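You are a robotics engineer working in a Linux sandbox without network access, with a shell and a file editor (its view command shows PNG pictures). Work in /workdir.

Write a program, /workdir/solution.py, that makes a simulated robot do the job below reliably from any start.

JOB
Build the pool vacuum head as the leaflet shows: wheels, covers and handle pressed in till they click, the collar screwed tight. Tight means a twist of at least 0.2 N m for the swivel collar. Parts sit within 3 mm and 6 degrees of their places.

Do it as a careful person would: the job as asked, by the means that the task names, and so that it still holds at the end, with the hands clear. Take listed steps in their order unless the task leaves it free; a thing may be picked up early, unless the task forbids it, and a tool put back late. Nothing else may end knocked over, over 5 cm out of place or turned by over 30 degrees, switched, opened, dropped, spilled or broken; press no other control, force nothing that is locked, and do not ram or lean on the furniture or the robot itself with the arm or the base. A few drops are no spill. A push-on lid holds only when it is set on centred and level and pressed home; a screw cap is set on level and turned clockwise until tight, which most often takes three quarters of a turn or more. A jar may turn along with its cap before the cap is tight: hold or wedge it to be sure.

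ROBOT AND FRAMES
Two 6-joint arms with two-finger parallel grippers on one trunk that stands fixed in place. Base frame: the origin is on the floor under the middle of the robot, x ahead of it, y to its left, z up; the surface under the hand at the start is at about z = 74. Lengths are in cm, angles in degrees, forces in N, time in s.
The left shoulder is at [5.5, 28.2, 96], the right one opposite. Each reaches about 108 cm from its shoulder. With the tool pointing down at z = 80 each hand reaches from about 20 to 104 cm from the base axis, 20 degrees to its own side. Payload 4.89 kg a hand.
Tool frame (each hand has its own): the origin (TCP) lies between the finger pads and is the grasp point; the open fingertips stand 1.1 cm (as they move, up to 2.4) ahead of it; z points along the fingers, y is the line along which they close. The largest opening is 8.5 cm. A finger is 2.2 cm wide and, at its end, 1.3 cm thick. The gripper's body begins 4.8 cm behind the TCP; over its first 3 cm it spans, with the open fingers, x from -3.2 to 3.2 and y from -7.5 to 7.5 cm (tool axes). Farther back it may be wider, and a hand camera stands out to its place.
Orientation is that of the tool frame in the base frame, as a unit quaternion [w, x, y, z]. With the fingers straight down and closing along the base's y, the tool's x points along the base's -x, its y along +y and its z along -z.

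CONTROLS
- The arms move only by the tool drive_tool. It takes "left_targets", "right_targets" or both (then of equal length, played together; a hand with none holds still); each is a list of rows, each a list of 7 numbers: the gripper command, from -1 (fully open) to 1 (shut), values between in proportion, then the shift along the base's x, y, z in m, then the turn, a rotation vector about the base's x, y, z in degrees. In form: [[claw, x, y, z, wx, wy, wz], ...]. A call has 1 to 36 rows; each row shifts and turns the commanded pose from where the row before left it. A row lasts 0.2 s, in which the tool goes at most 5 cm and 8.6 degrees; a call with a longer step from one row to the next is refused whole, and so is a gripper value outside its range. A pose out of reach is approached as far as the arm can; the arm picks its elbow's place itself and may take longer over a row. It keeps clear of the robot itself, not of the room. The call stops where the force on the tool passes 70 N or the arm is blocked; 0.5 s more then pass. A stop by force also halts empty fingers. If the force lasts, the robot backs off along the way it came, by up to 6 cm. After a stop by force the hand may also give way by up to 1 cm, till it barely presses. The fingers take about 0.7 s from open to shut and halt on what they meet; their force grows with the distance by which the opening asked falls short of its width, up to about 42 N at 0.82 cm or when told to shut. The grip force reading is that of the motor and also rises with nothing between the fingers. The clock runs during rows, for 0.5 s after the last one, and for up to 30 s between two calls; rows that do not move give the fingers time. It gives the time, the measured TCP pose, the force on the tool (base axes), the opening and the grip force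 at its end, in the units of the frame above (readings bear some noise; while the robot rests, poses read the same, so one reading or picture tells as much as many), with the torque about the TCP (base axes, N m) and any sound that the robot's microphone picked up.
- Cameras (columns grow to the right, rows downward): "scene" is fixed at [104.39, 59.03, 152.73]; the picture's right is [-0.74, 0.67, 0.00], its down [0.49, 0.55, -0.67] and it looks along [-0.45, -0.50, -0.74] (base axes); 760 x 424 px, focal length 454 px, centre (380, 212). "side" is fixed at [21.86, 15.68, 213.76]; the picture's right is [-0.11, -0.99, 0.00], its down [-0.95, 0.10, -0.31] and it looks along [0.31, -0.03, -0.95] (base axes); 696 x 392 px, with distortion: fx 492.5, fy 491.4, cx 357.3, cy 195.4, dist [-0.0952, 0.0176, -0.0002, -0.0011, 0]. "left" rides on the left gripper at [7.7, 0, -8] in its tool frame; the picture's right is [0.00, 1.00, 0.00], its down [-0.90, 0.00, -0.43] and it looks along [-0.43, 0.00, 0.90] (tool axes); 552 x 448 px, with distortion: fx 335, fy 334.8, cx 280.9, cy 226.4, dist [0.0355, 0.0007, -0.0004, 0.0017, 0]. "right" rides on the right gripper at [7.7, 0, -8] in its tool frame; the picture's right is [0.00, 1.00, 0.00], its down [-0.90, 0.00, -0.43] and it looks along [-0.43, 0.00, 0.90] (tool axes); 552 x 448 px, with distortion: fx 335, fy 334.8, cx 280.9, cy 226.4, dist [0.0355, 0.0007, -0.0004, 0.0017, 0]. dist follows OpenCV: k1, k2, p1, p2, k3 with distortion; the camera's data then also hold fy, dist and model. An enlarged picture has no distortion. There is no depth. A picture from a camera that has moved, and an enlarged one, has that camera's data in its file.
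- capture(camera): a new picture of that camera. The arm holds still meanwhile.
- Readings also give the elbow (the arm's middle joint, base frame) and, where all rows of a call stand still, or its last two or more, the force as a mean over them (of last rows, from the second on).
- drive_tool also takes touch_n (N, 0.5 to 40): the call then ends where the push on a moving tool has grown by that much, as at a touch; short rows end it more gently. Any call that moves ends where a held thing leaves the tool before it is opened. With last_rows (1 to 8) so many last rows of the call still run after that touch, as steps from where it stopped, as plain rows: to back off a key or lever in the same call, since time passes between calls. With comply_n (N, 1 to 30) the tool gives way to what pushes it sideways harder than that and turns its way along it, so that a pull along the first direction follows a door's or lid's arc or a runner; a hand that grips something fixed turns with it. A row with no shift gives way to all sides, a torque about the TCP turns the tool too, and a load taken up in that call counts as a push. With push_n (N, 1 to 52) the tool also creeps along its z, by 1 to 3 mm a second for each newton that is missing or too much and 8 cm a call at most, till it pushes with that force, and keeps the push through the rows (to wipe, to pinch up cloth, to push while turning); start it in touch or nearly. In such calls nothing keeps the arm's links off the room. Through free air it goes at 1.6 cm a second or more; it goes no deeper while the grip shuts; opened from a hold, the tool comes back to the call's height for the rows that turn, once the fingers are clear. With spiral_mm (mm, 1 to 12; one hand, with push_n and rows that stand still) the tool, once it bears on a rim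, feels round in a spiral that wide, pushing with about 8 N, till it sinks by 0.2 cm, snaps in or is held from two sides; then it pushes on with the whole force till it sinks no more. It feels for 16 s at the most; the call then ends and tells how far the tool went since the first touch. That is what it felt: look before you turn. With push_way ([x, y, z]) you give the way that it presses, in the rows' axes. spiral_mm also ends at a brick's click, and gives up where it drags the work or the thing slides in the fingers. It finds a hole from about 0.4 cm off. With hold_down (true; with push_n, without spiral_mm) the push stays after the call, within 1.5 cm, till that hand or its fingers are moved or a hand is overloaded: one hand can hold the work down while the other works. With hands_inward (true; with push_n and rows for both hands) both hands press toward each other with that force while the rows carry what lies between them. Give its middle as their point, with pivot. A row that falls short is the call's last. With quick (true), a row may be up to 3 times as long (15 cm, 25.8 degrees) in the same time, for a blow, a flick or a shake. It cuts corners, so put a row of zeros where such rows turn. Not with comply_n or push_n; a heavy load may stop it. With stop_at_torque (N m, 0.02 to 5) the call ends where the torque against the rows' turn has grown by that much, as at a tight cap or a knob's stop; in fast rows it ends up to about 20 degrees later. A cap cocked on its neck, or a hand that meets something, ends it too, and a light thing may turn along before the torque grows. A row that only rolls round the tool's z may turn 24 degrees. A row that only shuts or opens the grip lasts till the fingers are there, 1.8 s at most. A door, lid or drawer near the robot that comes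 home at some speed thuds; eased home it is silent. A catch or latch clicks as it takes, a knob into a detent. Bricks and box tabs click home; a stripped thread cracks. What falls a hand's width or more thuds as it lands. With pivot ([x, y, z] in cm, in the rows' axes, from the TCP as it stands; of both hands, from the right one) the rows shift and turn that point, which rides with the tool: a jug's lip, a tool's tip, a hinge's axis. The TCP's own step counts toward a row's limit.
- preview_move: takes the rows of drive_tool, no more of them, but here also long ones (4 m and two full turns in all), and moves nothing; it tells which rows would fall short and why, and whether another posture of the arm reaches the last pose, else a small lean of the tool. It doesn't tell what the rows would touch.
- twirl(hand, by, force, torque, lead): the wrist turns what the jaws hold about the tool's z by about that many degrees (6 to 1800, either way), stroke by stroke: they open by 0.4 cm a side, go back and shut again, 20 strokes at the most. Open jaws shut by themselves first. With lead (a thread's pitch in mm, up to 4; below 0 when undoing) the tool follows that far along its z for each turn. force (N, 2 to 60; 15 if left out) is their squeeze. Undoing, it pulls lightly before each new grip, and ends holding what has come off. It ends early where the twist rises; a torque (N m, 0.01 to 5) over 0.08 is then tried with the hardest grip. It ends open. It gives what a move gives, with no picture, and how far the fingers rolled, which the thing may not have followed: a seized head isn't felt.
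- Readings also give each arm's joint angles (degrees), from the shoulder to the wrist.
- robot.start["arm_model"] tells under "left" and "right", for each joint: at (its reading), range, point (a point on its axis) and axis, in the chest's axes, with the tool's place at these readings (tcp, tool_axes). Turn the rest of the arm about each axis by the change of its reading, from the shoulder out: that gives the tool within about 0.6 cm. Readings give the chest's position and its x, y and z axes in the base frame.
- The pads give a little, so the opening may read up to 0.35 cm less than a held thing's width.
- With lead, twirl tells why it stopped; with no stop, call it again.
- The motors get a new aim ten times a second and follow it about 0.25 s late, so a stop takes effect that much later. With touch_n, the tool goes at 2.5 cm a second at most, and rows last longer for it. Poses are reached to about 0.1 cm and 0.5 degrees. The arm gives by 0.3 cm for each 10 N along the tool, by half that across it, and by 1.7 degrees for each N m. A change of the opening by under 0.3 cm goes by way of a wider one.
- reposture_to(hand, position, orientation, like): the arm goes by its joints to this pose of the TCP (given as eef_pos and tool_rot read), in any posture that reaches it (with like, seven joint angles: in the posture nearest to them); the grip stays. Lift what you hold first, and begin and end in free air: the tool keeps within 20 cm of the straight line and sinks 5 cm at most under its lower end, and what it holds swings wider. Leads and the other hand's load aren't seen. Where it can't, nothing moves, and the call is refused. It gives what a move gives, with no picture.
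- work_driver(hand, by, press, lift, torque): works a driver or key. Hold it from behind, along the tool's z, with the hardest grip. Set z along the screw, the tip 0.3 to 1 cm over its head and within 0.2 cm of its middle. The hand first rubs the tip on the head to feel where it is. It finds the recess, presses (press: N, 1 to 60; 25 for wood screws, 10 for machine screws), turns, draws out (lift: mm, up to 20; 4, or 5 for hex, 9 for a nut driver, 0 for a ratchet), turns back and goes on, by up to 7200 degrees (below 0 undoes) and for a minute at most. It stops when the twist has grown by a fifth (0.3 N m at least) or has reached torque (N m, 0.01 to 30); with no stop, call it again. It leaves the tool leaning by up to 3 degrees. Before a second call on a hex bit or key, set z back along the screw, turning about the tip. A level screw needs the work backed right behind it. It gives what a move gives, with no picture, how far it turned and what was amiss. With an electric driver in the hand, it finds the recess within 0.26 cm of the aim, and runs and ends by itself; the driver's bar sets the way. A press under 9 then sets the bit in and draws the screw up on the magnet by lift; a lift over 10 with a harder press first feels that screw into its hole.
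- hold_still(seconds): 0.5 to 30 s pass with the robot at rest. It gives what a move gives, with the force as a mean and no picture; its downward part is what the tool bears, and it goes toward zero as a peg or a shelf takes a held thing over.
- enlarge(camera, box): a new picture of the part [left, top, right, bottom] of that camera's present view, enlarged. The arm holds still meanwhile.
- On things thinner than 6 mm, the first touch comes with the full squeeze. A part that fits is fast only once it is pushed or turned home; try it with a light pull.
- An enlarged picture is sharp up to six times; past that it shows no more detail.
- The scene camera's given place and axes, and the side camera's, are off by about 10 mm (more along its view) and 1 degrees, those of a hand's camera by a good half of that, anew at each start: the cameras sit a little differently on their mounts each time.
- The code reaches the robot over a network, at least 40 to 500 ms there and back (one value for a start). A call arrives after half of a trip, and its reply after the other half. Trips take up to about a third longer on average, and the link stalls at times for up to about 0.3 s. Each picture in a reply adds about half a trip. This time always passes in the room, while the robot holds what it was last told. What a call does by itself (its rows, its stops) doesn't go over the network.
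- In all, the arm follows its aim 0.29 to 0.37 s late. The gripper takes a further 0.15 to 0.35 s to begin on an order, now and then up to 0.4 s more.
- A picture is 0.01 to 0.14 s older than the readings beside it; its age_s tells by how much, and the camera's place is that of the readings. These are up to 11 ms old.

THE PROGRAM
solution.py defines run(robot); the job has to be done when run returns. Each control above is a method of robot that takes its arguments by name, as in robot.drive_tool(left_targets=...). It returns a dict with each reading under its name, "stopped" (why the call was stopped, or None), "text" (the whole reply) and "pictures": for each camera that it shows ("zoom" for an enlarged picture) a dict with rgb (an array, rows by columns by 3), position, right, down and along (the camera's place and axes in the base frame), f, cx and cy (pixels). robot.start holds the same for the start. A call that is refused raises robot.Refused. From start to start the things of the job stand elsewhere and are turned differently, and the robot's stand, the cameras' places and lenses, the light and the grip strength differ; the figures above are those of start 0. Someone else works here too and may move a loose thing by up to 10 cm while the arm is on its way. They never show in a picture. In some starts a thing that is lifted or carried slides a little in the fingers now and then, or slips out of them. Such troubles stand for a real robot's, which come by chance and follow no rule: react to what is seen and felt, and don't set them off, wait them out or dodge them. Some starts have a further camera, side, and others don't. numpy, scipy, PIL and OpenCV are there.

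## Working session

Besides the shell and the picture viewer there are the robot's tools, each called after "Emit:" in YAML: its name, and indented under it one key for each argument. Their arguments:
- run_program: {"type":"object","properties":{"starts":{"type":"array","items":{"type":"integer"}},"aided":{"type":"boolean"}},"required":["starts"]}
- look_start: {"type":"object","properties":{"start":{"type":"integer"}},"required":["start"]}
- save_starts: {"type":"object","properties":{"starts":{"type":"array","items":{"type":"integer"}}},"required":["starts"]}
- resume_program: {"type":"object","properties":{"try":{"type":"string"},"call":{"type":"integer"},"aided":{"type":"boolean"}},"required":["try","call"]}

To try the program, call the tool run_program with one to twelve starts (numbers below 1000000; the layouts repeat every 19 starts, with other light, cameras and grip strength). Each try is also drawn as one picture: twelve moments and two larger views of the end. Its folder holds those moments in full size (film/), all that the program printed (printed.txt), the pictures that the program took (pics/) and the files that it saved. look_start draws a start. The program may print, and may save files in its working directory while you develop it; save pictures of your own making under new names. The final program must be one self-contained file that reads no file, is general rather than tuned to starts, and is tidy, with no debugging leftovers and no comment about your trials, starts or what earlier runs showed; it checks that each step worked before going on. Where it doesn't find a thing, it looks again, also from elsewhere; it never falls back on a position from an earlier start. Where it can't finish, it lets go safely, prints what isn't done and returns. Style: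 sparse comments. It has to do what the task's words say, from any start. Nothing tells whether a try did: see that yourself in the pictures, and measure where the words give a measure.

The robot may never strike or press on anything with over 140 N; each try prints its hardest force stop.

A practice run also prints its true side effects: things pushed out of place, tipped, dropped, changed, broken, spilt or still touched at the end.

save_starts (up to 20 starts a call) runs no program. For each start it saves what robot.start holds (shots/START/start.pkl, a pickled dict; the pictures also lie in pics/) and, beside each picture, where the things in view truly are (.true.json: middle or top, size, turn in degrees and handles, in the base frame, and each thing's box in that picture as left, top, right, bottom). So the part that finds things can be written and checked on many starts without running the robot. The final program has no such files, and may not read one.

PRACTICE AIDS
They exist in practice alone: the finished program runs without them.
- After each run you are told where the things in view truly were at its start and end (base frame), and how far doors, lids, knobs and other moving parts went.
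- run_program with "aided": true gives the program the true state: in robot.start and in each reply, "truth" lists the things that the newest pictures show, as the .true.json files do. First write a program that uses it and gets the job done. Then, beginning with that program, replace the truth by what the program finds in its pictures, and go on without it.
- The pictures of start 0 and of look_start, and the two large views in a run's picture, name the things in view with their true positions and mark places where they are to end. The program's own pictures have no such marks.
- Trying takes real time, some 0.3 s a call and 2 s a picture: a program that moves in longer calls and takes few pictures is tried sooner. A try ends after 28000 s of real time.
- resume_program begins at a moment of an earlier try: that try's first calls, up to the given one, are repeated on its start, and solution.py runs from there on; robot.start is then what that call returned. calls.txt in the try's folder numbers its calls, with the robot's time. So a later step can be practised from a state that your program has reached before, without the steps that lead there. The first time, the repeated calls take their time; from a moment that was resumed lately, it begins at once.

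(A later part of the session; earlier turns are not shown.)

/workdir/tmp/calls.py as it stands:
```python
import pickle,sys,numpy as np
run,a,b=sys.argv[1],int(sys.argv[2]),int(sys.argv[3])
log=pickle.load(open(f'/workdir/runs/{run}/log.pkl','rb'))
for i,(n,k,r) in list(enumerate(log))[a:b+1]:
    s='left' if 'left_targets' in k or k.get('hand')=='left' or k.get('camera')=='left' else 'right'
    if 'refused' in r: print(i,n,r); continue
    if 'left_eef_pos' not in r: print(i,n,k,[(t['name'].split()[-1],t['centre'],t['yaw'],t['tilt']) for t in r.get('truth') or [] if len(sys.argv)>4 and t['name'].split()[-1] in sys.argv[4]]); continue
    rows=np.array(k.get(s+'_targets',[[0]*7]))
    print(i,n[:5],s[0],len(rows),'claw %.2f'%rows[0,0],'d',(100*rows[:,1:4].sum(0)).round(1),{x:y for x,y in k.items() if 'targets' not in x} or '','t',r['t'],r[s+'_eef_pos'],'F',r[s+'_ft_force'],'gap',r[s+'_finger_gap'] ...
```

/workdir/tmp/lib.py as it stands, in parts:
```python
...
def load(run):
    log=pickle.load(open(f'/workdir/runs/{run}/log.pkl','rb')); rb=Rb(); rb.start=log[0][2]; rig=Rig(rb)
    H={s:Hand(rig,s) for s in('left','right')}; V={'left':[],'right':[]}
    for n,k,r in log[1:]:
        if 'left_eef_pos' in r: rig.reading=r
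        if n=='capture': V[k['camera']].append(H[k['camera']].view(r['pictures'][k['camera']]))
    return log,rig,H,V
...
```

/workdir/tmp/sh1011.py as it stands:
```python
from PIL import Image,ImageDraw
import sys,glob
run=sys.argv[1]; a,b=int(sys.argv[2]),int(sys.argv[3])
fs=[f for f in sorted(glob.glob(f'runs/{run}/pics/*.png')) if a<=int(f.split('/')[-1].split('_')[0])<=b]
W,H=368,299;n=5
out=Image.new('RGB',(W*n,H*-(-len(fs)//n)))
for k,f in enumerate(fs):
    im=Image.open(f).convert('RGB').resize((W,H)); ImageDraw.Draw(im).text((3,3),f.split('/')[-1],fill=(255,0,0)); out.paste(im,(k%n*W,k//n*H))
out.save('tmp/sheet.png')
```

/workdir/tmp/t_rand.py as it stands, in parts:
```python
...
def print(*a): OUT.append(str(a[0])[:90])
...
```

Emit:
run_program:
  starts: [1011,1015,2001,2002,2003,2004,2005,2006,2007,2008,2009,2010]
  aided: false

```text
start 1011: the program ran to its end; ended at 665 s after 249 calls; force stops 0; side effects: none; picture: runs/018_start1011/film.png
truly, at the start (base frame, cm): vacuum plate middle [75.6, 8.1, 75.8], turned -89.0 degrees; steel weight middle [63.6, 4.5, 74.9], turned -133.0 degrees; steel weight middle [71.0, -13.4, 74.9], turned -22.0 degrees; steel weight middle [93.9, -33.7, 74.9], turned -166.0 degrees; steel weight middle [90.1, 2.0, 74.9], turned 126.0 degrees; hose swivel middle [62.4, 37.9, 76.0], turned 5.0 degrees; vacuum wheel middle [73.2, 51.0, 76.0], turned 114.0 degrees; vacuum wheel middle [94.4, 9.2, 76.0], turned -73.0 degrees; vacuum wheel middle [93.8, 33.5, 76.0], turned 133.0 degrees; vacuum wheel middle [91.6, 23.7, 76.0], turned -43.0 degrees; weight cover middle [90.4, -12.9, 75.1], turned -28.0 degrees; weight cover middle [82.3, -29.9, 75.1], turned 16.0 degrees; swivel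 collar middle [98.0, -23.0, 74.9], turned 55.0 degrees; pole handle middle [85.8, 44.6, 79.9], turned -105.0 degrees; parts holder middle [78.8, 36.0, 74.6], turned -90.0 degrees
truly, at the end (base frame, cm): vacuum plate middle [75.7, 8.1, 75.8], turned -95.0 degrees; steel weight middle [75.3, 16.5, 76.3], turned -95.0 degrees; steel weight middle [77.6, 16.3, 76.3], turned -94.0 degrees; steel weight middle [74.0, -0.2, 76.3], turned -95.0 degrees; steel weight middle [76.2, -0.4, 76.3], turned 85.0 degrees; hose swivel middle [78.3, 7.9, 78.5], turned 4.0 degrees; vacuum wheel middle [72.9, 22.4, 76.1], turned 85.0 degrees; vacuum wheel middle [80.8, 21.7, 76.1], turned -95.0 degrees; vacuum wheel middle [78.5, -6.2, 76.1], turned 85.0 degrees; vacuum wheel middle [70.6, -5.6, 76.1], turned -95.0 degrees; weight cover middle [75.0, -0.2, 76.6], turned -4.0 degrees; weight cover middle [76.4, 16.3, 76.6], turned -5.0 degrees; swivel collar middle [78.3, 7.9, 76.7], turned -125.0 degrees; pole handle middle [70.5, 8.5, 81.3], turned -95.0 degrees
fitting the cover: the fingers did not close on it
tightening the collar: twirl was refused: the controller broke the call off; the robot may have moved
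The vacuum head is built.
calls 250 cpu 38 wall 1540 t 664.8

start 1015: the program ran to its end; ended at 519 s after 224 calls; force stops 0; side effects: none; picture: runs/018_start1015/film.png
truly, at the start (base frame, cm): vacuum plate middle [68.8, -2.8, 75.8], turned -94.0 degrees; steel weight middle [57.8, -25.5, 74.9], turned 129.0 degrees; steel weight middle [56.6, -19.6, 74.9], turned 125.0 degrees; steel weight middle [81.5, -14.8, 74.9], turned -114.0 degrees; steel weight middle [89.9, -26.1, 74.9], turned 60.0 degrees; hose swivel middle [90.5, -0.6, 76.0], turned 146.0 degrees; vacuum wheel middle [58.5, 28.8, 76.0], turned 19.0 degrees; vacuum wheel middle [67.5, 40.0, 76.0], turned -150.0 degrees; vacuum wheel middle [58.4, 18.9, 76.0], turned -120.0 degrees; vacuum wheel middle [88.4, 18.1, 76.0], turned 160.0 degrees; weight cover middle [92.9, -17.7, 75.1], turned 93.0 degrees; weight cover middle [62.8, -44.7, 75.1], turned 172.0 degrees; swivel collar middle [75.2, -28.2, 74.9], turned 129.0 degrees; pole handle middle [94.9, 8.2, 79.9], turned -106.0 degrees; parts holder middle [73.8, 26.0, 74.6], turned -90.0 degrees
truly, at the end (base frame, cm): vacuum plate middle [68.0, -2.5, 75.8], turned -100.0 degrees; steel weight middle [67.7, -11.0, 76.3], turned 80.0 degrees; steel weight middle [65.5, -10.6, 76.3], turned 80.0 degrees; steel weight middle [68.3, 5.9, 76.3], turned -100.0 degrees; steel weight middle [70.5, 5.4, 76.3], turned 80.0 degrees; hose swivel middle [70.5, -3.0, 78.5], turned 137.0 degrees; vacuum wheel middle [61.6, -15.6, 76.1], turned 80.0 degrees; vacuum wheel middle [74.4, 10.6, 76.1], turned -100.0 degrees; vacuum wheel middle [69.5, -17.0, 76.1], turned -100.0 degrees; vacuum wheel middle [66.5,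 12.0, 76.1], turned 80.0 degrees; weight cover middle [66.6, -10.7, 76.6], turned 80.0 degrees; weight cover middle [69.5, 5.6, 76.6], turned 170.0 degrees; swivel collar middle [70.6, -3.0, 76.7], turned -58.0 degrees; pole handle middle [62.9, -1.6, 81.3], turned -101.0 degrees
tightening the collar: twirl was refused: the controller broke the call off; the robot may have moved
The vacuum head is built.
calls 225 cpu 38 wall 1384 t 519.3

start 2001: the program ran to its end; ended at 564 s after 248 calls; force stops 0; side effects: none; picture: runs/018_start2001/film.png
truly, at the start (base frame, cm): vacuum plate middle [75.7, -6.7, 75.8], turned -91.0 degrees; steel weight middle [69.7, -34.0, 74.9], turned -50.0 degrees; steel weight middle [93.6, -23.5, 74.9], turned 11.0 degrees; steel weight middle [63.5, -41.5, 74.9], turned 41.0 degrees; steel weight middle [100.9, -35.8, 74.9], turned 134.0 degrees; hose swivel middle [91.7, 5.8, 76.0], turned 153.0 degrees; vacuum wheel middle [62.5, 10.7, 76.0], turned 0.0 degrees; vacuum wheel middle [91.5, 30.9, 75.5], turned 91.0 degrees; vacuum wheel middle [71.8, 34.5, 76.0], turned -178.0 degrees; vacuum wheel middle [75.6, 13.5, 76.0], turned -77.0 degrees; weight cover middle [81.0, -32.0, 75.1], turned 135.0 degrees; weight cover middle [90.4, -33.0, 75.1], turned -178.0 degrees; swivel collar middle [89.9, -3.0, 74.9], turned -90.0 degrees; pole handle middle [77.4, 33.7, 79.9], turned 65.0 degrees; parts holder middle [78.8, 21.0, 74.6], turned -90.0 degrees
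truly, at the end (base frame, cm): vacuum plate middle [75.2, -6.7, 75.8], turned -95.0 degrees; steel weight middle [75.6, -15.1, 76.3], turned -95.0 degrees; steel weight middle [77.1, 1.4, 76.3], turned 84.0 degrees; steel weight middle [74.9, 1.6, 76.3], turned 84.0 degrees; steel weight middle [73.4, -14.9, 76.3], turned 84.0 degrees; hose swivel middle [77.8, -7.0, 78.5], turned 147.0 degrees; vacuum wheel middle [77.9, -21.0, 76.1], turned 85.0 degrees; vacuum wheel middle [80.5, 6.9, 76.1], turned 84.0 degrees; vacuum wheel middle [72.6, 7.6, 76.1], turned -96.0 degrees; vacuum wheel middle [69.9, -20.2, 76.1], turned -96.0 degrees; weight cover middle [74.4, -14.9, 76.6], turned 174.0 degrees; weight cover middle [76.0, 1.6, 76.6], turned 174.0 degrees; swivel collar middle [77.8, -6.9, 76.7], turned 85.0 degrees; pole handle middle [70.0, -6.2, 81.3], turned 85.0 degrees
fitting the weight: the right hand did not get through: stopped in row 14 (right hand): the held thing left the tool; the commanded pose is now the measured one
The vacuum head is built.
calls 249 cpu 54 wall 1314 t 564.1

start 2002: the program ran to its end; ended at 625 s after 272 calls; force stops 0; side effects: none; picture: runs/018_start2002/film.png
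truly, at the start (base frame, cm): vacuum plate middle [66.6, 10.8, 75.8], turned 78.0 degrees; steel weight middle [89.1, 6.9, 74.9], turned 168.0 degrees; steel weight middle [59.6, -16.9, 74.9], turned 8.0 degrees; steel weight middle [89.3, -11.5, 74.9], turned 82.0 degrees; steel weight middle [64.8, -26.8, 74.9], turned -68.0 degrees; hose swivel middle [94.0, 43.1, 76.0], turned -146.0 degrees; vacuum wheel middle [93.5, 27.7, 76.0], turned -146.0 degrees; vacuum wheel middle [92.5, 13.1, 76.0], turned 86.0 degrees; vacuum wheel middle [58.7, 40.1, 76.0], turned 180.0 degrees; vacuum wheel middle [85.2, 25.2, 76.0], turned 128.0 degrees; weight cover middle [82.9, -2.2, 75.1], turned -108.0 degrees; weight cover middle [71.4, -13.9, 75.1], turned -133.0 degrees; swivel collar middle [93.0, -0.9, 74.9], turned 100.0 degrees; pole handle middle [61.9, 47.2, 79.9], turned -66.0 degrees; parts holder middle [73.8, 36.0, 74.6], turned -90.0 degrees
truly, at the end (base frame, cm): vacuum plate middle [66.8, 10.8, 75.8], turned 75.0 degrees; steel weight middle [65.7, 2.5, 76.3], turned 75.0 degrees; steel weight middle [67.9, 19.2, 76.3], turned -105.0 degrees; steel weight middle [63.6, 3.1, 76.3], turned 75.0 degrees; steel weight middle [70.0, 18.6, 76.3], turned -105.0 degrees; hose swivel middle [64.3, 11.4, 78.5], turned -146.0 degrees; vacuum wheel middle [59.3, -1.7, 76.1], turned -105.0 degrees; vacuum wheel middle [66.5, 25.3, 76.1], turned 75.0 degrees; vacuum wheel middle [74.3, 23.3, 76.1], turned -105.0 degrees; vacuum wheel middle [67.1, -3.8, 76.1], turned 75.0 degrees; weight cover middle [68.9, 18.8, 76.6], turned -105.0 degrees; weight cover middle [64.7, 2.8, 76.6], turned -105.0 degrees; swivel collar middle [64.3, 11.4, 76.7], turned -77.0 degrees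; pole handle middle [71.8, 9.4, 81.3], turned -105.0 degrees
fitting the weight: it would not go in
tightening the collar: twirl was refused: the controller broke the call off; the robot may have moved
The vacuum head is built.
calls 273 cpu 41 wall 1544 t 624.7

start 2003: the program ran to its end; ended at 525 s after 224 calls; force stops 0; side effects: none; picture: runs/018_start2003/film.png
truly, at the start (base frame, cm): vacuum plate middle [68.8, -2.8, 75.8], turned -94.0 degrees; steel weight middle [57.8, -25.5, 74.9], turned 129.0 degrees; steel weight middle [56.6, -19.6, 74.9], turned 125.0 degrees; steel weight middle [81.5, -14.8, 74.9], turned -114.0 degrees; steel weight middle [89.9, -26.1, 74.9], turned 60.0 degrees; hose swivel middle [90.5, -0.6, 76.0], turned 146.0 degrees; vacuum wheel middle [58.5, 28.8, 76.0], turned 19.0 degrees; vacuum wheel middle [67.5, 40.0, 76.0], turned -150.0 degrees; vacuum wheel middle [58.4, 18.9, 76.0], turned -120.0 degrees; vacuum wheel middle [88.4, 18.1, 76.0], turned 160.0 degrees; weight cover middle [92.9, -17.7, 75.1], turned 93.0 degrees; weight cover middle [62.8, -44.7, 75.1], turned 172.0 degrees; swivel collar middle [75.2, -28.2, 74.9], turned 129.0 degrees; pole handle middle [94.9, 8.2, 79.9], turned -106.0 degrees; parts holder middle [73.8, 26.0, 74.6], turned -90.0 degrees
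truly, at the end (base frame, cm): vacuum plate middle [68.5, -2.7, 75.8], turned -99.0 degrees; steel weight middle [68.2, -11.1, 76.3], turned 81.0 degrees; steel weight middle [66.0, -10.7, 76.3], turned 81.0 degrees; steel weight middle [68.6, 5.6, 76.3], turned -99.0 degrees; steel weight middle [70.9, 5.3, 76.3], turned 81.0 degrees; hose swivel middle [71.1, -3.1, 78.5], turned 139.0 degrees; vacuum wheel middle [62.3, -15.9, 76.1], turned 81.0 degrees; vacuum wheel middle [66.8, 11.8, 76.1], turned -99.0 degrees; vacuum wheel middle [70.2, -17.1, 76.1], turned -99.0 degrees; vacuum wheel middle [74.7, 10.5, 76.1], turned 81.0 degrees; weight cover middle [67.2, -10.9, 76.6], turned 81.0 degrees; weight cover middle [69.8, 5.5, 76.6], turned 171.0 degrees; swivel collar middle [71.1, -3.1, 76.7], turned -57.0 degrees; pole handle middle [63.4, -1.8, 81.3], turned -99.0 degrees
tightening the collar: twirl was refused: the controller broke the call off; the robot may have moved
The vacuum head is built.
calls 225 cpu 38 wall 1397 t 525.3

start 2004: the program ran to its end; ended at 574 s after 240 calls; force stops 0; side effects: none; picture: runs/018_start2004/film.png
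truly, at the start (base frame, cm): vacuum plate middle [75.4, 0.9, 75.8], turned -90.0 degrees; steel weight middle [70.6, -48.3, 74.9], turned -101.0 degrees; steel weight middle [80.8, -42.7, 74.9], turned -37.0 degrees; steel weight middle [63.0, -39.8, 74.9], turned 109.0 degrees; steel weight middle [89.6, -28.6, 74.9], turned -17.0 degrees; hose swivel middle [93.9, 6.7, 76.0], turned 165.0 degrees; vacuum wheel middle [65.5, 38.5, 76.0], turned -96.0 degrees; vacuum wheel middle [89.0, 13.8, 76.0], turned 158.0 degrees; vacuum wheel middle [63.0, 16.7, 76.0], turned 126.0 degrees; vacuum wheel middle [91.8, -7.6, 76.0], turned 83.0 degrees; weight cover middle [79.6, -23.3, 75.1], turned 60.0 degrees; weight cover middle [98.2, -24.2, 75.1], turned 5.0 degrees; swivel collar middle [69.1, -24.1, 74.9], turned -99.0 degrees; pole handle middle [64.0, 24.1, 79.9], turned -113.0 degrees; parts holder middle [78.8, 26.0, 74.6], turned -90.0 degrees
truly, at the end (base frame, cm): vacuum plate middle [74.9, 1.0, 75.8], turned -94.0 degrees; steel weight middle [74.4, 9.3, 76.3], turned -94.0 degrees; steel weight middle [75.4, -7.3, 76.3], turned -94.0 degrees; steel weight middle [73.1, -7.2, 76.3], turned 85.0 degrees; steel weight middle [76.8, 9.2, 76.3], turned -94.0 degrees; hose swivel middle [77.5, 0.8, 78.5], turned 161.0 degrees; vacuum wheel middle [80.0, 14.7, 76.1], turned -95.0 degrees; vacuum wheel middle [69.9, -12.7, 76.1], turned 85.0 degrees; vacuum wheel middle [72.0, 15.3, 76.1], turned 85.0 degrees; vacuum wheel middle [77.9, -13.3, 76.1], turned 86.0 degrees; weight cover middle [75.6, 9.3, 76.6], turned 86.0 degrees; weight cover middle [74.3, -7.3, 76.6], turned -4.0 degrees; swivel collar middle [77.5, 0.8, 76.7], turned 78.0 degrees; pole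 handle middle [69.8, 1.4, 81.3], turned -95.0 degrees
fitting the cover: the fingers did not close on it
tightening the collar: twirl was refused: the controller broke the call off; the robot may have moved
The vacuum head is built.
calls 241 cpu 38 wall 1454 t 574.1

start 2005: the program ran to its end; ended at 529 s after 221 calls; force stops 0; side effects: none; picture: runs/018_start2005/film.png
truly, at the start (base frame, cm): vacuum plate middle [72.7, 5.7, 75.8], turned -89.0 degrees; steel weight middle [74.4, -37.5, 74.9], turned 152.0 degrees; steel weight middle [76.1, -21.1, 74.9], turned 132.0 degrees; steel weight middle [86.1, -20.7, 74.9], turned 115.0 degrees; steel weight middle [90.1, -26.8, 74.9], turned -47.0 degrees; hose swivel middle [85.1, 16.3, 76.0], turned 107.0 degrees; vacuum wheel middle [83.6, 48.9, 76.0], turned 85.0 degrees; vacuum wheel middle [93.7, 20.4, 76.0], turned 25.0 degrees; vacuum wheel middle [67.5, 26.6, 76.0], turned 170.0 degrees; vacuum wheel middle [75.6, 48.6, 76.0], turned -120.0 degrees; weight cover middle [91.5, -1.9, 75.1], turned 49.0 degrees; weight cover middle [101.1, -13.7, 75.1], turned -104.0 degrees; swivel collar middle [94.6, 7.2, 74.9], turned 86.0 degrees; pole handle middle [63.8, 36.3, 79.9], turned -92.0 degrees; parts holder middle [78.8, 36.0, 74.6], turned -90.0 degrees
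truly, at the end (base frame, cm): vacuum plate middle [73.2, 5.7, 75.8], turned -91.0 degrees; steel weight middle [72.3, 14.0, 76.3], turned 89.0 degrees; steel weight middle [74.5, 14.0, 76.3], turned 89.0 degrees; steel weight middle [71.9, -2.6, 76.3], turned 89.0 degrees; steel weight middle [74.1, -2.7, 76.3], turned -91.0 degrees; hose swivel middle [75.7, 5.6, 78.5], turned 106.0 degrees; vacuum wheel middle [69.5, 19.7, 76.1], turned 89.0 degrees; vacuum wheel middle [77.5, 19.6, 76.1], turned 89.0 degrees; vacuum wheel middle [68.8, -8.2, 76.1], turned 89.0 degrees; vacuum wheel middle [76.8, -8.4, 76.1], turned -91.0 degrees; weight cover middle [73.4, 13.9, 76.6], turned 89.0 degrees; weight cover middle [73.0, -2.6, 76.6], turned 178.0 degrees; swivel collar middle [75.8, 5.6, 76.7], turned -96.0 degrees; pole handle middle [68.0, 5.8, 81.3], turned -91.0 degrees
The vacuum head is built.
calls 222 cpu 34 wall 1142 t 528.5

start 2006: the program ran to its end; ended at 653 s after 280 calls; force stops 0; side effects: none; picture: runs/018_start2006/film.png
truly, at the start (base frame, cm): vacuum plate middle [67.6, -9.1, 75.8], turned -88.0 degrees; steel weight middle [58.4, -32.4, 74.9], turned -117.0 degrees; steel weight middle [58.7, -47.6, 74.9], turned 42.0 degrees; steel weight middle [81.1, -10.1, 74.9], turned 116.0 degrees; steel weight middle [67.2, -40.9, 74.9], turned 164.0 degrees; hose swivel middle [87.1, 5.3, 76.0], turned -103.0 degrees; vacuum wheel middle [98.9, 12.3, 76.0], turned -103.0 degrees; vacuum wheel middle [89.9, -3.3, 76.0], turned -26.0 degrees; vacuum wheel middle [60.6, 30.9, 76.0], turned 53.0 degrees; vacuum wheel middle [95.9, 22.2, 76.0], turned 75.0 degrees; weight cover middle [65.5, -32.1, 75.1], turned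 -118.0 degrees; weight cover middle [82.4, -31.2, 75.1], turned -67.0 degrees; swivel collar middle [85.0, -20.1, 74.9], turned -87.0 degrees; pole handle middle [61.1, 12.4, 79.9], turned -73.0 degrees; parts holder middle [73.8, 21.0, 74.6], turned -90.0 degrees
truly, at the end (base frame, cm): vacuum plate middle [67.6, -9.0, 75.8], turned -88.0 degrees; steel weight middle [69.0, -17.1, 76.3], turned 91.0 degrees; steel weight middle [66.8, -17.3, 76.3], turned 92.0 degrees; steel weight middle [68.4, -0.6, 76.3], turned 92.0 degrees; steel weight middle [66.2, -0.7, 76.3], turned -88.0 degrees; hose swivel middle [70.1, -8.8, 78.5], turned -100.0 degrees; vacuum wheel middle [71.1, 5.2, 76.1], turned -88.0 degrees; vacuum wheel middle [72.1, -22.8, 76.1], turned -88.0 degrees; vacuum wheel middle [64.1, -23.1, 76.1], turned -88.0 degrees; vacuum wheel middle [63.1, 4.9, 76.1], turned 92.0 degrees; weight cover middle [67.9, -17.2, 76.6], turned -88.0 degrees; weight cover middle [67.3, -0.7, 76.6], turned -88.0 degrees; swivel collar middle [70.2, -8.9, 76.7], turned 97.0 degrees; pole handle middle [62.4, -9.1, 81.3], turned -91.0 degrees
fitting the wheel: the left hand did not get through: stopped in row 23 (left hand): the held thing left the tool; the commanded pose is now the measured one
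fitting the wheel: the left hand did not get through: stopped in row 9 (left hand): the held thing left the tool; the commanded pose is now the measured one
fitting the weight: the fingers did not close on it
tightening the collar: twirl was refused: the controller broke the call off; the robot may have moved
The vacuum head is built.
calls 281 cpu 46 wall 1561 t 652.7

start 2007: the program ran to its end; ended at 1926 s after 949 calls; force stops 0; side effects: vac weight1 on the floor; picture: runs/018_start2007/film.png
truly, at the start (base frame, cm): vacuum plate middle [68.0, 8.0, 75.8], turned -90.0 degrees; steel weight middle [67.6, -36.5, 74.9], turned 153.0 degrees; steel weight middle [56.3, -4.3, 74.9], turned -31.0 degrees; steel weight middle [95.3, -23.0, 74.9], turned -110.0 degrees; steel weight middle [74.7, -25.7, 74.9], turned 94.0 degrees; hose swivel middle [94.5, -6.4, 76.0], turned -177.0 degrees; vacuum wheel middle [65.0, 50.8, 76.0], turned -165.0 degrees; vacuum wheel middle [56.4, 16.1, 76.0], turned 21.0 degrees; vacuum wheel middle [91.4, 38.9, 76.0], turned 130.0 degrees; vacuum wheel middle [83.4, 19.2, 76.0], turned 41.0 degrees; weight cover middle [84.6, 3.9, 75.1], turned 40.0 degrees; weight cover middle [83.8, -5.4, 75.1], turned -118.0 degrees; swivel collar middle [83.4, -21.2, 74.9], turned -4.0 degrees; pole handle middle [72.4, 50.1, 79.9], turned -117.0 degrees; parts holder middle [73.8, 36.0, 74.6], turned -90.0 degrees
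truly, at the end (base frame, cm): vacuum plate middle [67.9, 8.1, 75.8], turned -89.0 degrees; steel weight middle [66.7, 16.4, 76.3], turned 91.0 degrees; steel weight middle [45.0, 3.6, 0.9], turned -178.0 degrees; steel weight middle [66.8, -0.1, 76.3], turned -89.0 degrees; steel weight middle [68.9, 16.5, 76.3], turned 91.0 degrees; hose swivel middle [94.5, -6.4, 76.0], turned -177.0 degrees; vacuum wheel middle [71.8, 22.2, 76.1], turned -90.0 degrees; vacuum wheel middle [64.1, -5.9, 76.1], turned 90.0 degrees; vacuum wheel middle [63.8, 22.1, 76.1], turned 90.0 degrees; vacuum wheel middle [72.1, -5.8, 76.1], turned 91.0 degrees; weight cover middle [84.6, 3.9, 75.1], turned 40.0 degrees; weight cover middle [83.8, -5.4, 75.1], turned -118.0 degrees; swivel collar middle [83.4, -21.2, 74.9], turned -4.0 degrees; pole handle middle [72.4, 50.1, 79.9], turned -117.0 degrees
fitting the wheel: the left hand did not get through: stopped in row 12 (left hand): the held thing left the tool; the commanded pose is now the measured one
fitting the weight: the left hand did not get through: stopped in row 11 (left hand): the held thing left the tool; the commanded pose is now the measured one
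fitting the weight: none is to be seen
fitting the weight: none is to be seen
fitting the weight: it is not where it was
fitting the weight: none is to be seen
fitting the weight: none is to be seen
fitting the weight: none is to be seen
fitting the weight: none is to be seen
fitting the weight: none is to be seen
fitting the weight: none is to be seen
fitting the weight: it is not where it was
fitting the weight: none is to be seen
fitting the weight: it is not where it was
fitting the weight: none is to be seen
fitting the weight: none is to be seen
fitting the weight: none is to be seen
Stopped: fitting the weight failed too often
Not done: fitting the weight, fitting the cover, fitting the swivel, fitting the collar, tightening the collar, fitting the handle
calls 950 cpu 185 wall 2723 t 1926.0

start 2008: the program ran to its end; ended at 532 s after 223 calls; force stops 0; side effects: none; picture: runs/018_start2008/film.png
truly, at the start (base frame, cm): vacuum plate middle [59.2, -7.6, 75.8], turned -91.0 degrees; steel weight middle [62.6, -52.5, 74.9], turned -168.0 degrees; steel weight middle [68.1, -32.9, 74.9], turned -115.0 degrees; steel weight middle [75.5, -27.8, 74.9], turned 113.0 degrees; steel weight middle [75.0, -35.1, 74.9], turned 159.0 degrees; hose swivel middle [80.4, -8.7, 76.0], turned -110.0 degrees; vacuum wheel middle [54.9, 17.4, 76.0], turned -122.0 degrees; vacuum wheel middle [65.1, 32.1, 76.0], turned -178.0 degrees; vacuum wheel middle [73.7, 0.5, 76.0], turned -174.0 degrees; vacuum wheel middle [71.6, 32.7, 76.0], turned -94.0 degrees; weight cover middle [85.1, -29.7, 75.1], turned -131.0 degrees; weight cover middle [82.9, -39.8, 75.1], turned -14.0 degrees; swivel collar middle [87.0, -19.1, 74.9], turned -7.0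 degrees; pole handle middle [55.6, 31.5, 79.9], turned 122.0 degrees; parts holder middle [68.8, 21.0, 74.6], turned -90.0 degrees; leaflet middle [103.5, -3.5, 87.3], turned -90.0 degrees
truly, at the end (base frame, cm): vacuum plate middle [58.3, -7.4, 75.8], turned -98.0 degrees; steel weight middle [58.2, 0.9, 76.3], turned -97.0 degrees; steel weight middle [56.0, -15.4, 76.3], turned 82.0 degrees; steel weight middle [60.4, 0.7, 76.3], turned -98.0 degrees; steel weight middle [58.2, -15.8, 76.3], turned 82.0 degrees; hose swivel middle [60.8, -7.7, 78.5], turned -118.0 degrees; vacuum wheel middle [60.4, -21.8, 76.1], turned -97.0 degrees; vacuum wheel middle [64.1, 6.0, 76.1], turned 83.0 degrees; vacuum wheel middle [52.4, -20.7, 76.1], turned -98.0 degrees; vacuum wheel middle [56.2, 7.0, 76.1], turned -98.0 degrees; weight cover middle [57.2, -15.6, 76.6], turned -98.0 degrees; weight cover middle [59.4, 0.8, 76.6], turned -8.0 degrees; swivel collar middle [60.8, -7.7, 76.7], turned 166.0 degrees; pole handle middle [53.1, -6.7, 81.3], turned 81.0 degrees
tightening the collar: twirl was refused: the controller broke the call off; the robot may have moved
The vacuum head is built.
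calls 224 cpu 36 wall 1412 t 531.8

start 2009: the program ran to its end; ended at 527 s after 222 calls; force stops 0; side effects: none; picture: runs/018_start2009/film.png
truly, at the start (base frame, cm): vacuum plate middle [72.7, -12.9, 75.8], turned -93.0 degrees; steel weight middle [67.1, -35.4, 74.9], turned 127.0 degrees; steel weight middle [87.5, -49.6, 74.9], turned -109.0 degrees; steel weight middle [85.5, -40.4, 74.9], turned -15.0 degrees; steel weight middle [60.8, -13.7, 74.9], turned -92.0 degrees; hose swivel middle [63.1, 10.1, 76.0], turned -164.0 degrees; vacuum wheel middle [93.1, 16.7, 76.0], turned -159.0 degrees; vacuum wheel middle [85.6, 2.1, 76.0], turned 0.0 degrees; vacuum wheel middle [91.1, -16.4, 76.0], turned 58.0 degrees; vacuum wheel middle [90.9, 27.7, 76.0], turned -109.0 degrees; weight cover middle [79.5, -53.6, 75.1], turned 152.0 degrees; weight cover middle [66.7, -47.3, 75.1], turned 37.0 degrees; swivel collar middle [89.3, -28.7, 74.9], turned 92.0 degrees; pole handle middle [92.0, 5.9, 79.9], turned -13.0 degrees; parts holder middle [78.8, 16.0, 74.6], turned -90.0 degrees
truly, at the end (base frame, cm): vacuum plate middle [71.9, -12.9, 75.8], turned -95.0 degrees; steel weight middle [70.1, -21.1, 76.3], turned 85.0 degrees; steel weight middle [73.7, -4.7, 76.3], turned -95.0 degrees; steel weight middle [72.3, -21.3, 76.3], turned -95.0 degrees; steel weight middle [71.5, -4.6, 76.3], turned -96.0 degrees; hose swivel middle [74.5, -13.2, 78.5], turned -167.0 degrees; vacuum wheel middle [77.2, 0.6, 76.1], turned -95.0 degrees; vacuum wheel middle [74.6, -27.2, 76.1], turned 85.0 degrees; vacuum wheel middle [66.7, -26.5, 76.1], turned 85.0 degrees; vacuum wheel middle [69.2, 1.4, 76.1], turned -95.0 degrees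; weight cover middle [71.2, -21.2, 76.6], turned 175.0 degrees; weight cover middle [72.7, -4.7, 76.6], turned -5.0 degrees; swivel collar middle [74.5, -13.2, 76.7], turned -93.0 degrees; pole handle middle [66.7, -12.5, 81.3], turned -92.0 degrees
The vacuum head is built.
calls 223 cpu 40 wall 1218 t 526.7

start 2010: the program ran to its end; ended at 562 s after 227 calls; force stops 0; side effects: none; picture: runs/018_start2010/film.png
truly, at the start (base frame, cm): vacuum plate middle [58.0, -2.0, 75.8], turned -90.0 degrees; steel weight middle [53.0, -33.9, 74.9], turned -157.0 degrees; steel weight middle [52.2, -26.0, 74.9], turned 57.0 degrees; steel weight middle [86.3, -14.1, 74.9], turned 97.0 degrees; steel weight middle [71.0, -10.0, 74.9], turned 132.0 degrees; hose swivel middle [84.5, 23.3, 76.0], turned -170.0 degrees; vacuum wheel middle [82.1, 13.5, 76.0], turned -175.0 degrees; vacuum wheel middle [71.5, 37.4, 76.0], turned 1.0 degrees; vacuum wheel middle [74.0, -2.2, 76.0], turned 136.0 degrees; vacuum wheel middle [46.5, 9.7, 76.0], turned -32.0 degrees; weight cover middle [66.7, -26.5, 75.1], turned -174.0 degrees; weight cover middle [80.4, -23.6, 75.1], turned -42.0 degrees; swivel collar middle [71.8, 14.7, 74.9], turned -32.0 degrees; pole handle middle [51.9, 35.1, 79.9], turned -96.0 degrees; parts holder middle [63.8, 26.0, 74.6], turned -90.0 degrees; leaflet middle [101.9, -2.8, 87.3], turned -92.0 degrees
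truly, at the end (base frame, cm): vacuum plate middle [58.4, -2.0, 75.8], turned -90.0 degrees; steel weight middle [57.3, -10.2, 76.3], turned -90.0 degrees; steel weight middle [59.4, 6.4, 76.3], turned 90.0 degrees; steel weight middle [59.5, -10.2, 76.3], turned 90.0 degrees; steel weight middle [57.2, 6.3, 76.3], turned 90.0 degrees; hose swivel middle [61.0, -2.0, 78.5], turned -170.0 degrees; vacuum wheel middle [54.3, 12.0, 76.1], turned -90.0 degrees; vacuum wheel middle [62.3, 12.0, 76.1], turned 91.0 degrees; vacuum wheel middle [54.5, -16.0, 76.1], turned 90.0 degrees; vacuum wheel middle [62.5, -16.0, 76.1], turned -90.0 degrees; weight cover middle [58.4, -10.3, 76.6], turned -179.0 degrees; weight cover middle [58.4, 6.3, 76.6], turned 0.0 degrees; swivel collar middle [61.0, -2.0, 76.7], turned 148.0 degrees; pole handle middle [53.2, -2.0, 81.3], turned -89.0 degrees
tightening the collar: twirl was refused: the controller broke the call off; the robot may have moved
The vacuum head is built.
calls 228 cpu 36 wall 1446 t 561.6
```

```bash
cd /workdir; uptime; python3 - <<'E'
import pickle,glob
for f in sorted(glob.glob('runs/018_*/log.pkl')):
    log=pickle.load(open(f,'rb'))
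    for i,(n,k,r) in enumerate(log):
        if n=='twirl':
            s=k['hand']; nx=log[i+1][2]
            print(f.split('/')[1],i,s,'t0',log[i-1][2]['t'],'->',r.get('t'),r.get('fingers rolled'),(r.get('refused') or r.get('stopped') or '')[:90],'| next t',nx.get('t'),'gap',nx.get(s+'_finger_gap'))
E
grep -n -B3 -A6 twirl runs/018_start1015/calls.txt
```

```text
 14:10:33 up  7:04,  0 users,  load average: 0.05, 0.08, 0.20
018_start1011 218 right t0 494.3 -> None None the controller broke the call off; the robot may have moved | next t 571.4 gap 5.9
018_start1011 232 left t0 609.1 -> 623.1 5.0 the twist at the wrist rose to the torque asked for | next t 625.0 gap 7.33
018_start1015 192 right t0 363.8 -> None None the controller broke the call off; the robot may have moved | next t 436.9 gap 5.91
018_start1015 206 left t0 468.6 -> 482.4 8.0 the twist at the wrist rose to the torque asked for | next t 483.9 gap 7.25
018_start2001 230 right t0 452.5 -> 525.0 898.0 the twist at the wrist rose to the torque asked for | next t 526.5 gap 7.32
018_start2002 242 left t0 477.1 -> None None the controller broke the call off; the robot may have moved | next t 550.2 gap 5.89
018_start2002 255 left t0 576.2 -> 589.5 1.0 the twist at the wrist rose to the torque asked for | next t 591.1 gap 7.24
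018_start2003 192 right t0 367.6 -> None None the controller broke the call off; the robot may have moved | next t 442.6 gap 5.85
018_start2003 206 left t0 474.8 -> 488.1 0.0 the twist at the wrist rose to the torque asked for | next t 489.6 gap 7.22
018_start2004 209 right t0 416.5 -> None None the controller broke the call off; the robot may have moved | next t 491.8 gap 5.85
018_start2004 223 left t0 526.0 -> 539.6 0.0 the twist at the wrist rose to the torque asked for | next t 541.2 gap 7.3
018_start2005 204 left t0 415.8 -> 491.3 898.0 the twist at the wrist rose to the torque asked for | next t 492.9 gap 7.28
018_start2006 248 left t0 495.9 -> None None the controller broke the call off; the robot may have moved | next t 570.2 gap 5.82
018_start2006 261 left t0 596.1 -> 609.5 0.0 the twist at the wrist rose to the torque asked for | next t 611.1 gap 7.27
018_start2008 192 right t0 377.4 -> None None the controller broke the call off; the robot may have moved | next t 452.5 gap 5.86
018_start2008 205 right t0 479.0 -> 492.5 8.0 the twist at the wrist rose to the torque asked for | next t 494.0 gap 7.26
018_start2009 202 right t0 401.6 -> 476.5 909.0 the twist at the wrist rose to the torque asked for | next t 478.1 gap 7.41
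018_start2010 194 left t0 397.8 -> None None the controller broke the call off; the robot may have moved | next t 471.8 gap 5.84
018_start2010 208 right t0 505.3 -> 518.5 0.0 the twist at the wrist rose to the torque asked for | next t 520.2 gap 7.29
202-202 463.2 s capture
203-203 464.7 s drive_tool
204-204 468.6 s drive_tool
205:205 482.4 s twirl
206-206 483.9 s drive_tool
207-207 485.4 s drive_tool
208-208 489.0 s drive_tool
209-209 489.1 s capture
210-210 492.2 s drive_tool
211-211 492.2 s capture
```

```bash
cd /workdir && grep -n '!!' runs/018_start2007/debug.txt | head -5; i=$(grep '!!' runs/018_start1015/debug.txt | sed 's/.*call //'); python3 tmp/calls.py 018_start1015 190 215
```

```text
35:!! fitting the wheel: the left hand did not get through: stopped in row 12 (left hand): the held thing left the tool; the commanded pose is now the measured one call 68
54:!! fitting the weight: the left hand did not get through: stopped in row 11 (left hand): the held thing left the tool; the commanded pose is now the measured one call 106
94:!! fitting the weight: none is to be seen call 211
101:!! fitting the weight: none is to be seen call 259
108:!! fitting the weight: it is not where it was call 291
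190 drive r 2 claw -0.59 d [ 0.2  0.1 -3.5]  t 359.8 [71.25, -2.86, 83.23] F [0.8, 0.5, -0.6] gap 6.78  
191 drive r 16 claw -0.59 d [-0.   0.  -4.5] {'touch_n': 4} t 363.8 [71.21, -2.84, 78.66] F [0.1, -0.1, -0.2] gap 6.78  
192 twirl {'refused': 'the controller broke the call off; the robot may have moved'}
193 drive l 4 claw 1.00 d [0. 0. 8.]  t 436.9 [69.79, 12.88, 86.02] F [-0.4, -0.4, -0.9] gap 0.0  
194 drive r 4 claw -0.59 d [0. 0. 8.]  t 438.4 [71.2, -2.84, 86.09] F [0.2, -0.5, -0.1] gap 6.78  
195 drive l 16 claw 1.00 d [-31.8  41.4  19. ]  t 442.4 [37.94, 54.42, 105.09] F [-0.7, -0.1, 0.5] gap 0.0  
196 drive r 15 claw -0.59 d [-33.2 -51.4  18.9]  t 446.3 [38.13, -53.89, 105.11] F [-0.5, -0.4, 0.4] gap 6.78  
197 drive l 16 claw -0.59 d [ 33.2 -57.3 -18.4]  t 450.2 [71.26, -3.07, 86.68] F [0.2, 0.1, -1.0] gap 6.79  
198 capture {'camera': 'left'} []
199 drive l 3 claw -0.59 d [-0.7 -0.   0. ]  t 452.1 [70.47, -3.07, 86.52] F [0.9, 0.3, 0.4] gap 6.79  
200 drive r 15 claw 1.00 d [ 27.4  36.  -22.1]  t 455.9 [65.24, -18.26, 83.11] F [-0.8, 0.2, -0.1] gap 0.0  
201 drive r 24 claw 1.00 d [ 0.1  0.1 -5.8] {'touch_n': 4} t 461.2 [65.51, -18.06, 78.02] F [0.0, 0.1, -0.3] gap 0.0  stopped in row 24 (right hand): the force on the tool changed by as much as was asked; the commanded pose now 
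202 drive r 6 claw 1.00 d [0. 0. 0.] {'push_n': 15, 'push_way': [0, 0, -1], 'hold_down': True} t 463.1 [65.5, -18.07, 78.01] F [-3.4, -2.2, 16.2] gap 0.0  
203 capture {'camera': 'left'} []
204 drive l 2 claw -0.59 d [ 0.1  0.1 -3.3]  t 464.7 [70.6, -2.9, 83.11] F [0.0, 0.3, -1.0] gap 6.79  
205 drive l 16 claw -0.59 d [-0.  -0.  -4.5] {'touch_n': 4} t 468.6 [70.49, -3.02, 78.75] F [-0.4, -0.1, -0.4] gap 6.79  
206 twirl l 1 claw 0.00 d [0 0 0] {'hand': 'left', 'by': 1200, 'force': 25, 'torque': 0.45, 'lead': 3.0} t 482.4 [70.52, -2.83, 78.95] F [0.2, 0.0, -0.1] gap 7.25  the twist at the wrist rose to the torque asked for
207 drive r 4 claw 1.00 d [0. 0. 8.]  t 483.9 [65.56, -17.99, 85.43] F [-0.4, 0.8, -0.1] gap 0.0  
208 drive l 4 claw -0.71 d [0. 0. 8.]  t 485.4 [70.54, -2.9, 86.84] F [1.0, -0.2, 0.0] gap 7.25  
209 drive r 14 claw 1.00 d [-27.6 -36.2  19.6]  t 489.0 [37.84, -53.97, 105.09] F [0.3, 0.1, -1.1] gap 0.0  
210 capture {'camera': 'left'} []
211 drive l 7 claw -0.06 d [24.  11.3  4.5]  t 492.2 [94.69, 8.45, 91.04] F [0.1, 0.7, -0.5] gap 4.53  
212 capture {'camera': 'left'} []
213 drive l 2 claw -0.06 d [-0.  -0.1 -2.4]  t 493.6 [94.59, 8.11, 88.8] F [0.1, -0.6, 0.1] gap 4.53  
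214 drive l 14 claw -0.06 d [ 0.   0.1 -5.4] {'touch_n': 4} t 497.1 [94.55, 8.39, 83.49] F [-0.7, 0.1, -0.4] gap 4.53  
215 drive l 1 claw 1.00 d [0. 0. 0.]  t 499.1 [94.55, 8.39, 83.51] F [0.1, -0.8, 0.9] gap 2.66  
```

```bash
cd /workdir && sed -n 188,194p runs/018_start1015/calls.txt; for r in runs/01[4-7]_*; do awk -v r=$r '/twirl/{printf "%s %.1f  ", substr(r,6), $2-p} {p=$2}' $r/calls.txt; grep -o "wall [0-9]*" $r/printed.txt | tr '\n' ' '; echo; done; grep -l "broke the call" runs/*/printed.txt; python3 - <<'E'
import pickle
log=pickle.load(open('runs/018_start2005/log.pkl','rb'))
for n,k,r in log:
    if n=='twirl': print(r['text'][:1500])
E
```

```text
188 358.4 s drive_tool
189 358.4 s capture
190 359.8 s drive_tool
191 363.8 s drive_tool
192 436.9 s drive_tool
193 438.4 s drive_tool
194 442.4 s drive_tool
014_start0 74.9  wall 1281 
014_start14 76.5  wall 1311 
014_start15 77.0  wall 1454 
014_start16 75.9  wall 1410 
wall 191 
014_start2 73.1  wall 1360 
014_start6 73.4  wall 2083 
wall 839 
wall 475 
wall 1174 
wall 377 
wall 440 
wall 312 
wall 328 
016_start19 75.3  wall 1148 
016_start20 73.7  wall 1214 
016_start21 74.9  wall 1137 
016_start22 75.2  wall 1171 
016_start24 75.0  wall 1088 
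016_start25 76.0  wall 1161 
016_start28 74.5  wall 1124 
016_start33 74.7  wall 1185 
016_start34 75.3  wall 1081 
016_start35 76.3  wall 1350 
016_start36 74.1  wall 1173 
016_start37 75.4  wall 1288 
017_start1007 72.1  
017_start1010 75.9  
017_start1011 76.7  
017_start1014 75.6  
017_start1015 74.8  
017_start1017 75.2  
017_start1018 75.3  
017_start1019 76.7  
017_start1020 76.1  
017_start1025 73.7  
runs/018_start1011/printed.txt
runs/018_start1015/printed.txt
runs/018_start2002/printed.txt
runs/018_start2003/printed.txt
runs/018_start2004/printed.txt
runs/018_start2006/printed.txt
runs/018_start2008/printed.txt
runs/018_start2010/printed.txt
t: 491.3
left_eef_pos: [75.39, 5.87, 78.32]
left_tool_rot: [0.002, 0.282, 0.96, 0.001]
left_ft_force: [0.2, -0.3, 0.4]
left_mean force: [0.7, 0.04, -0.47]
left_ft_torque: [0.0, -0.02, 0.01]
left_finger_gap: 7.28
left_finger_force: 0.0
left_joint angles: [17.7, 51.5, 0.0, 69.1, 120.9, 90.1, -15.0]
left_elbow: [37.46, 31.14, 122.25]
right_eef_pos: [72.96, -9.81, 78.01]
right_tool_rot: [-0.155, 0.693, -0.688, -0.153]
right_ft_force: [-1.8, -1.3, 14.7]
right_mean force: [-1.98, -1.52, 14.25]
right_still pressing with: 15
right_ft_torque: [-0.03, 0.05, -0.02]
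right_finger_gap: 0.0
right_finger_force: 22.7
right_joint angles: [7.1, 45.5, 0.0, 87.0, 135.9, 65.1, -82.6]
right_elbow: [36.12, -37.49, 125.99]
chest position: [-0.01, -0.01, 96.0]
chest axes: [[1.0, 0.0, 0.0004], [0.0, 1.0, 0.0], [-0.0004, 0.0, 1.0]]
fingers rolled: 898.0
strokes: 8
stopped: the twist at the wrist rose to the torque asked for
```

```bash
cd /workdir && python3 tmp/calls.py 018_start2007 96 108 | cut -c1-220; sed -n 44,56p runs/018_start2007/debug.txt | cut -c1-200; python3 - <<'E'
import pickle,numpy as np
st=pickle.load(open('runs/018_start2007/state.pkl','rb')); print(st['top'][:,0].round(0).tolist())
log=pickle.load(open('runs/018_start2007/log.pkl','rb'))
n,k,r=log[105]; rows=np.array(k['left_targets']); print((np.array(log[104][2]['left_eef_pos'])+100*np.cumsum(rows[:,1:4],0)).round(1).tolist(), rows[:,4:].round(0).tolist())
E
python3 tmp/sh1011.py 018_start2007 100 135
```

```text
96 drive l 27 claw 1.00 d [-0.   0.  -3.8] {'touch_n': 4} t 218.9 [71.99, 21.99, 78.03] F [0.6, -0.6, 0.6] gap 4.0 snap stopped in row 25 (left hand): the force on the tool changed by as much as was asked; the commanded 
97 drive l 1 claw -0.14 d [0. 0. 0.]  t 220.6 [71.98, 21.98, 78.03] F [-0.7, -0.3, 0.2] gap 4.86  
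98 drive l 4 claw -0.14 d [0. 0. 8.]  t 222.4 [72.26, 21.99, 85.81] F [0.3, 0.4, -0.4] gap 4.86  
99 capture {'camera': 'left'} []
100 drive l 9 claw -0.15 d [-15.8 -26.3  -0.8]  t 226.2 [55.99, -4.3, 84.86] F [0.0, 0.3, 1.0] gap 4.86  
101 capture {'camera': 'left'} []
102 drive l 4 claw -0.15 d [ 0.1  0.1 -6.7]  t 228.6 [56.25, -4.23, 78.54] F [-0.6, -0.1, 0.3] gap 4.86  
103 drive l 4 claw -0.15 d [ 0.  -0.  -1.3] {'touch_n': 4} t 230.4 [56.31, -4.34, 77.3] F [-0.1, -0.5, -0.5] gap 4.86  
104 drive l 1 claw 1.00 d [0. 0. 0.]  t 232.9 [56.31, -4.33, 77.3] F [-0.8, 0.0, 0.0] gap 4.02  
105 drive l 11 claw 1.00 d [10.5 20.8  4.9]  t 236.0 [65.89, 14.16, 83.37] F [1.2, 0.9, -0.3] gap 0.0 thud stopped in row 11 (left hand): the held thing left the tool; the commanded pose is now the measured one
106 drive l 1 claw -0.15 d [0. 0. 0.]  t 237.8 [65.81, 14.05, 83.37] F [1.3, -0.4, 1.1] gap 4.92  
107 drive l 4 claw -0.15 d [0. 0. 8.]  t 239.5 [65.97, 13.94, 91.31] F [-0.1, -0.9, -0.1] gap 4.97  
108 drive l 6 claw -0.15 d [-9.1 -8.   0.9]  t 241.9 [56.86, 6.06, 92.1] F [1.0, 0.3, -1.0] gap 4.97  
wheel left [64.81 50.81 75.99] cost 11.82 lean 12.0 t 193.0 call 88
  refine [0.63 0.63] [ 0.12 -0.03] -0.32
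  gap 4.0 [-0.19  0.19 -0.07]
  plate 0.72 [-0.   -0.03  0.03] -0.01
  held [0.8  0.77 0.71 0.71] [-0.1  -0.01 -0.    0.   -0.   -0.23] [-0.1  -0.01 -0.    0.   -0.   -0.21]
  lowered 0.04 [-0.04  0.06  0.04] [0.6, -0.6, 0.6] snap
  plate 0.73 [-0.05  0.03  0.02] 0.1
weight left [56.34 -4.37 74.89] cost 5.8 lean 0.0 t 222.4 call 100
  refine [0.61 0.61] [-0.03  0.12] -0.15
  gap 4.02 [-0.07  0.03  0.15]
!! fitting the weight: the left hand did not get through: stopped in row 11 (left hand): the held thing left the tool; the commanded pose is now the measured one call 106
seed [62.15 14.16] 2 [(0.12, 'weight'), (0.09, 'weight'), (0.06, 'weight'), (0.06, 'weight')]
seed [79.17 -2.06] 1 [(0.27, 'weight'), (0.26, 'weight'), (0.11, 'weight'), (0.08, 'weight')]
[[124.0, -44.0], [123.0, 65.0], [122.0, 66.0], [105.0, 68.0], [67.0, 68.0], [55.0, 67.0], [54.0, 66.0], [54.0, -50.0], [55.0, -51.0], [122.0, -51.0], [123.0, -50.0], [124.0, -45.0]]
[[56.3, -4.3, 80.3], [56.3, -4.3, 83.4], [57.6, -1.7, 83.4], [58.9, 0.9, 83.4], [60.3, 3.5, 83.4], [61.6, 6.1, 83.4], [62.9, 8.7, 83.4], [64.2, 11.3, 83.4], [65.5, 13.9, 83.4], [66.8, 16.5, 83.4], [66.8, 16.5, 82.2]] [[0.0, -0.0, 0.0], [0.0, 0.0, 0.0], [-0.0, -0.0, -7.0], [-0.0, -0.0, -7.0], [-0.0, -0.0, -7.0], [-0.0, -0.0, -7.0], [0.0, -0.0, -7.0], [0.0, -0.0, -7.0], [0.0, -0.0, -7.0], [0.0, -0.0, -7.0], [0.0, 0.0, 0.0]]
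```

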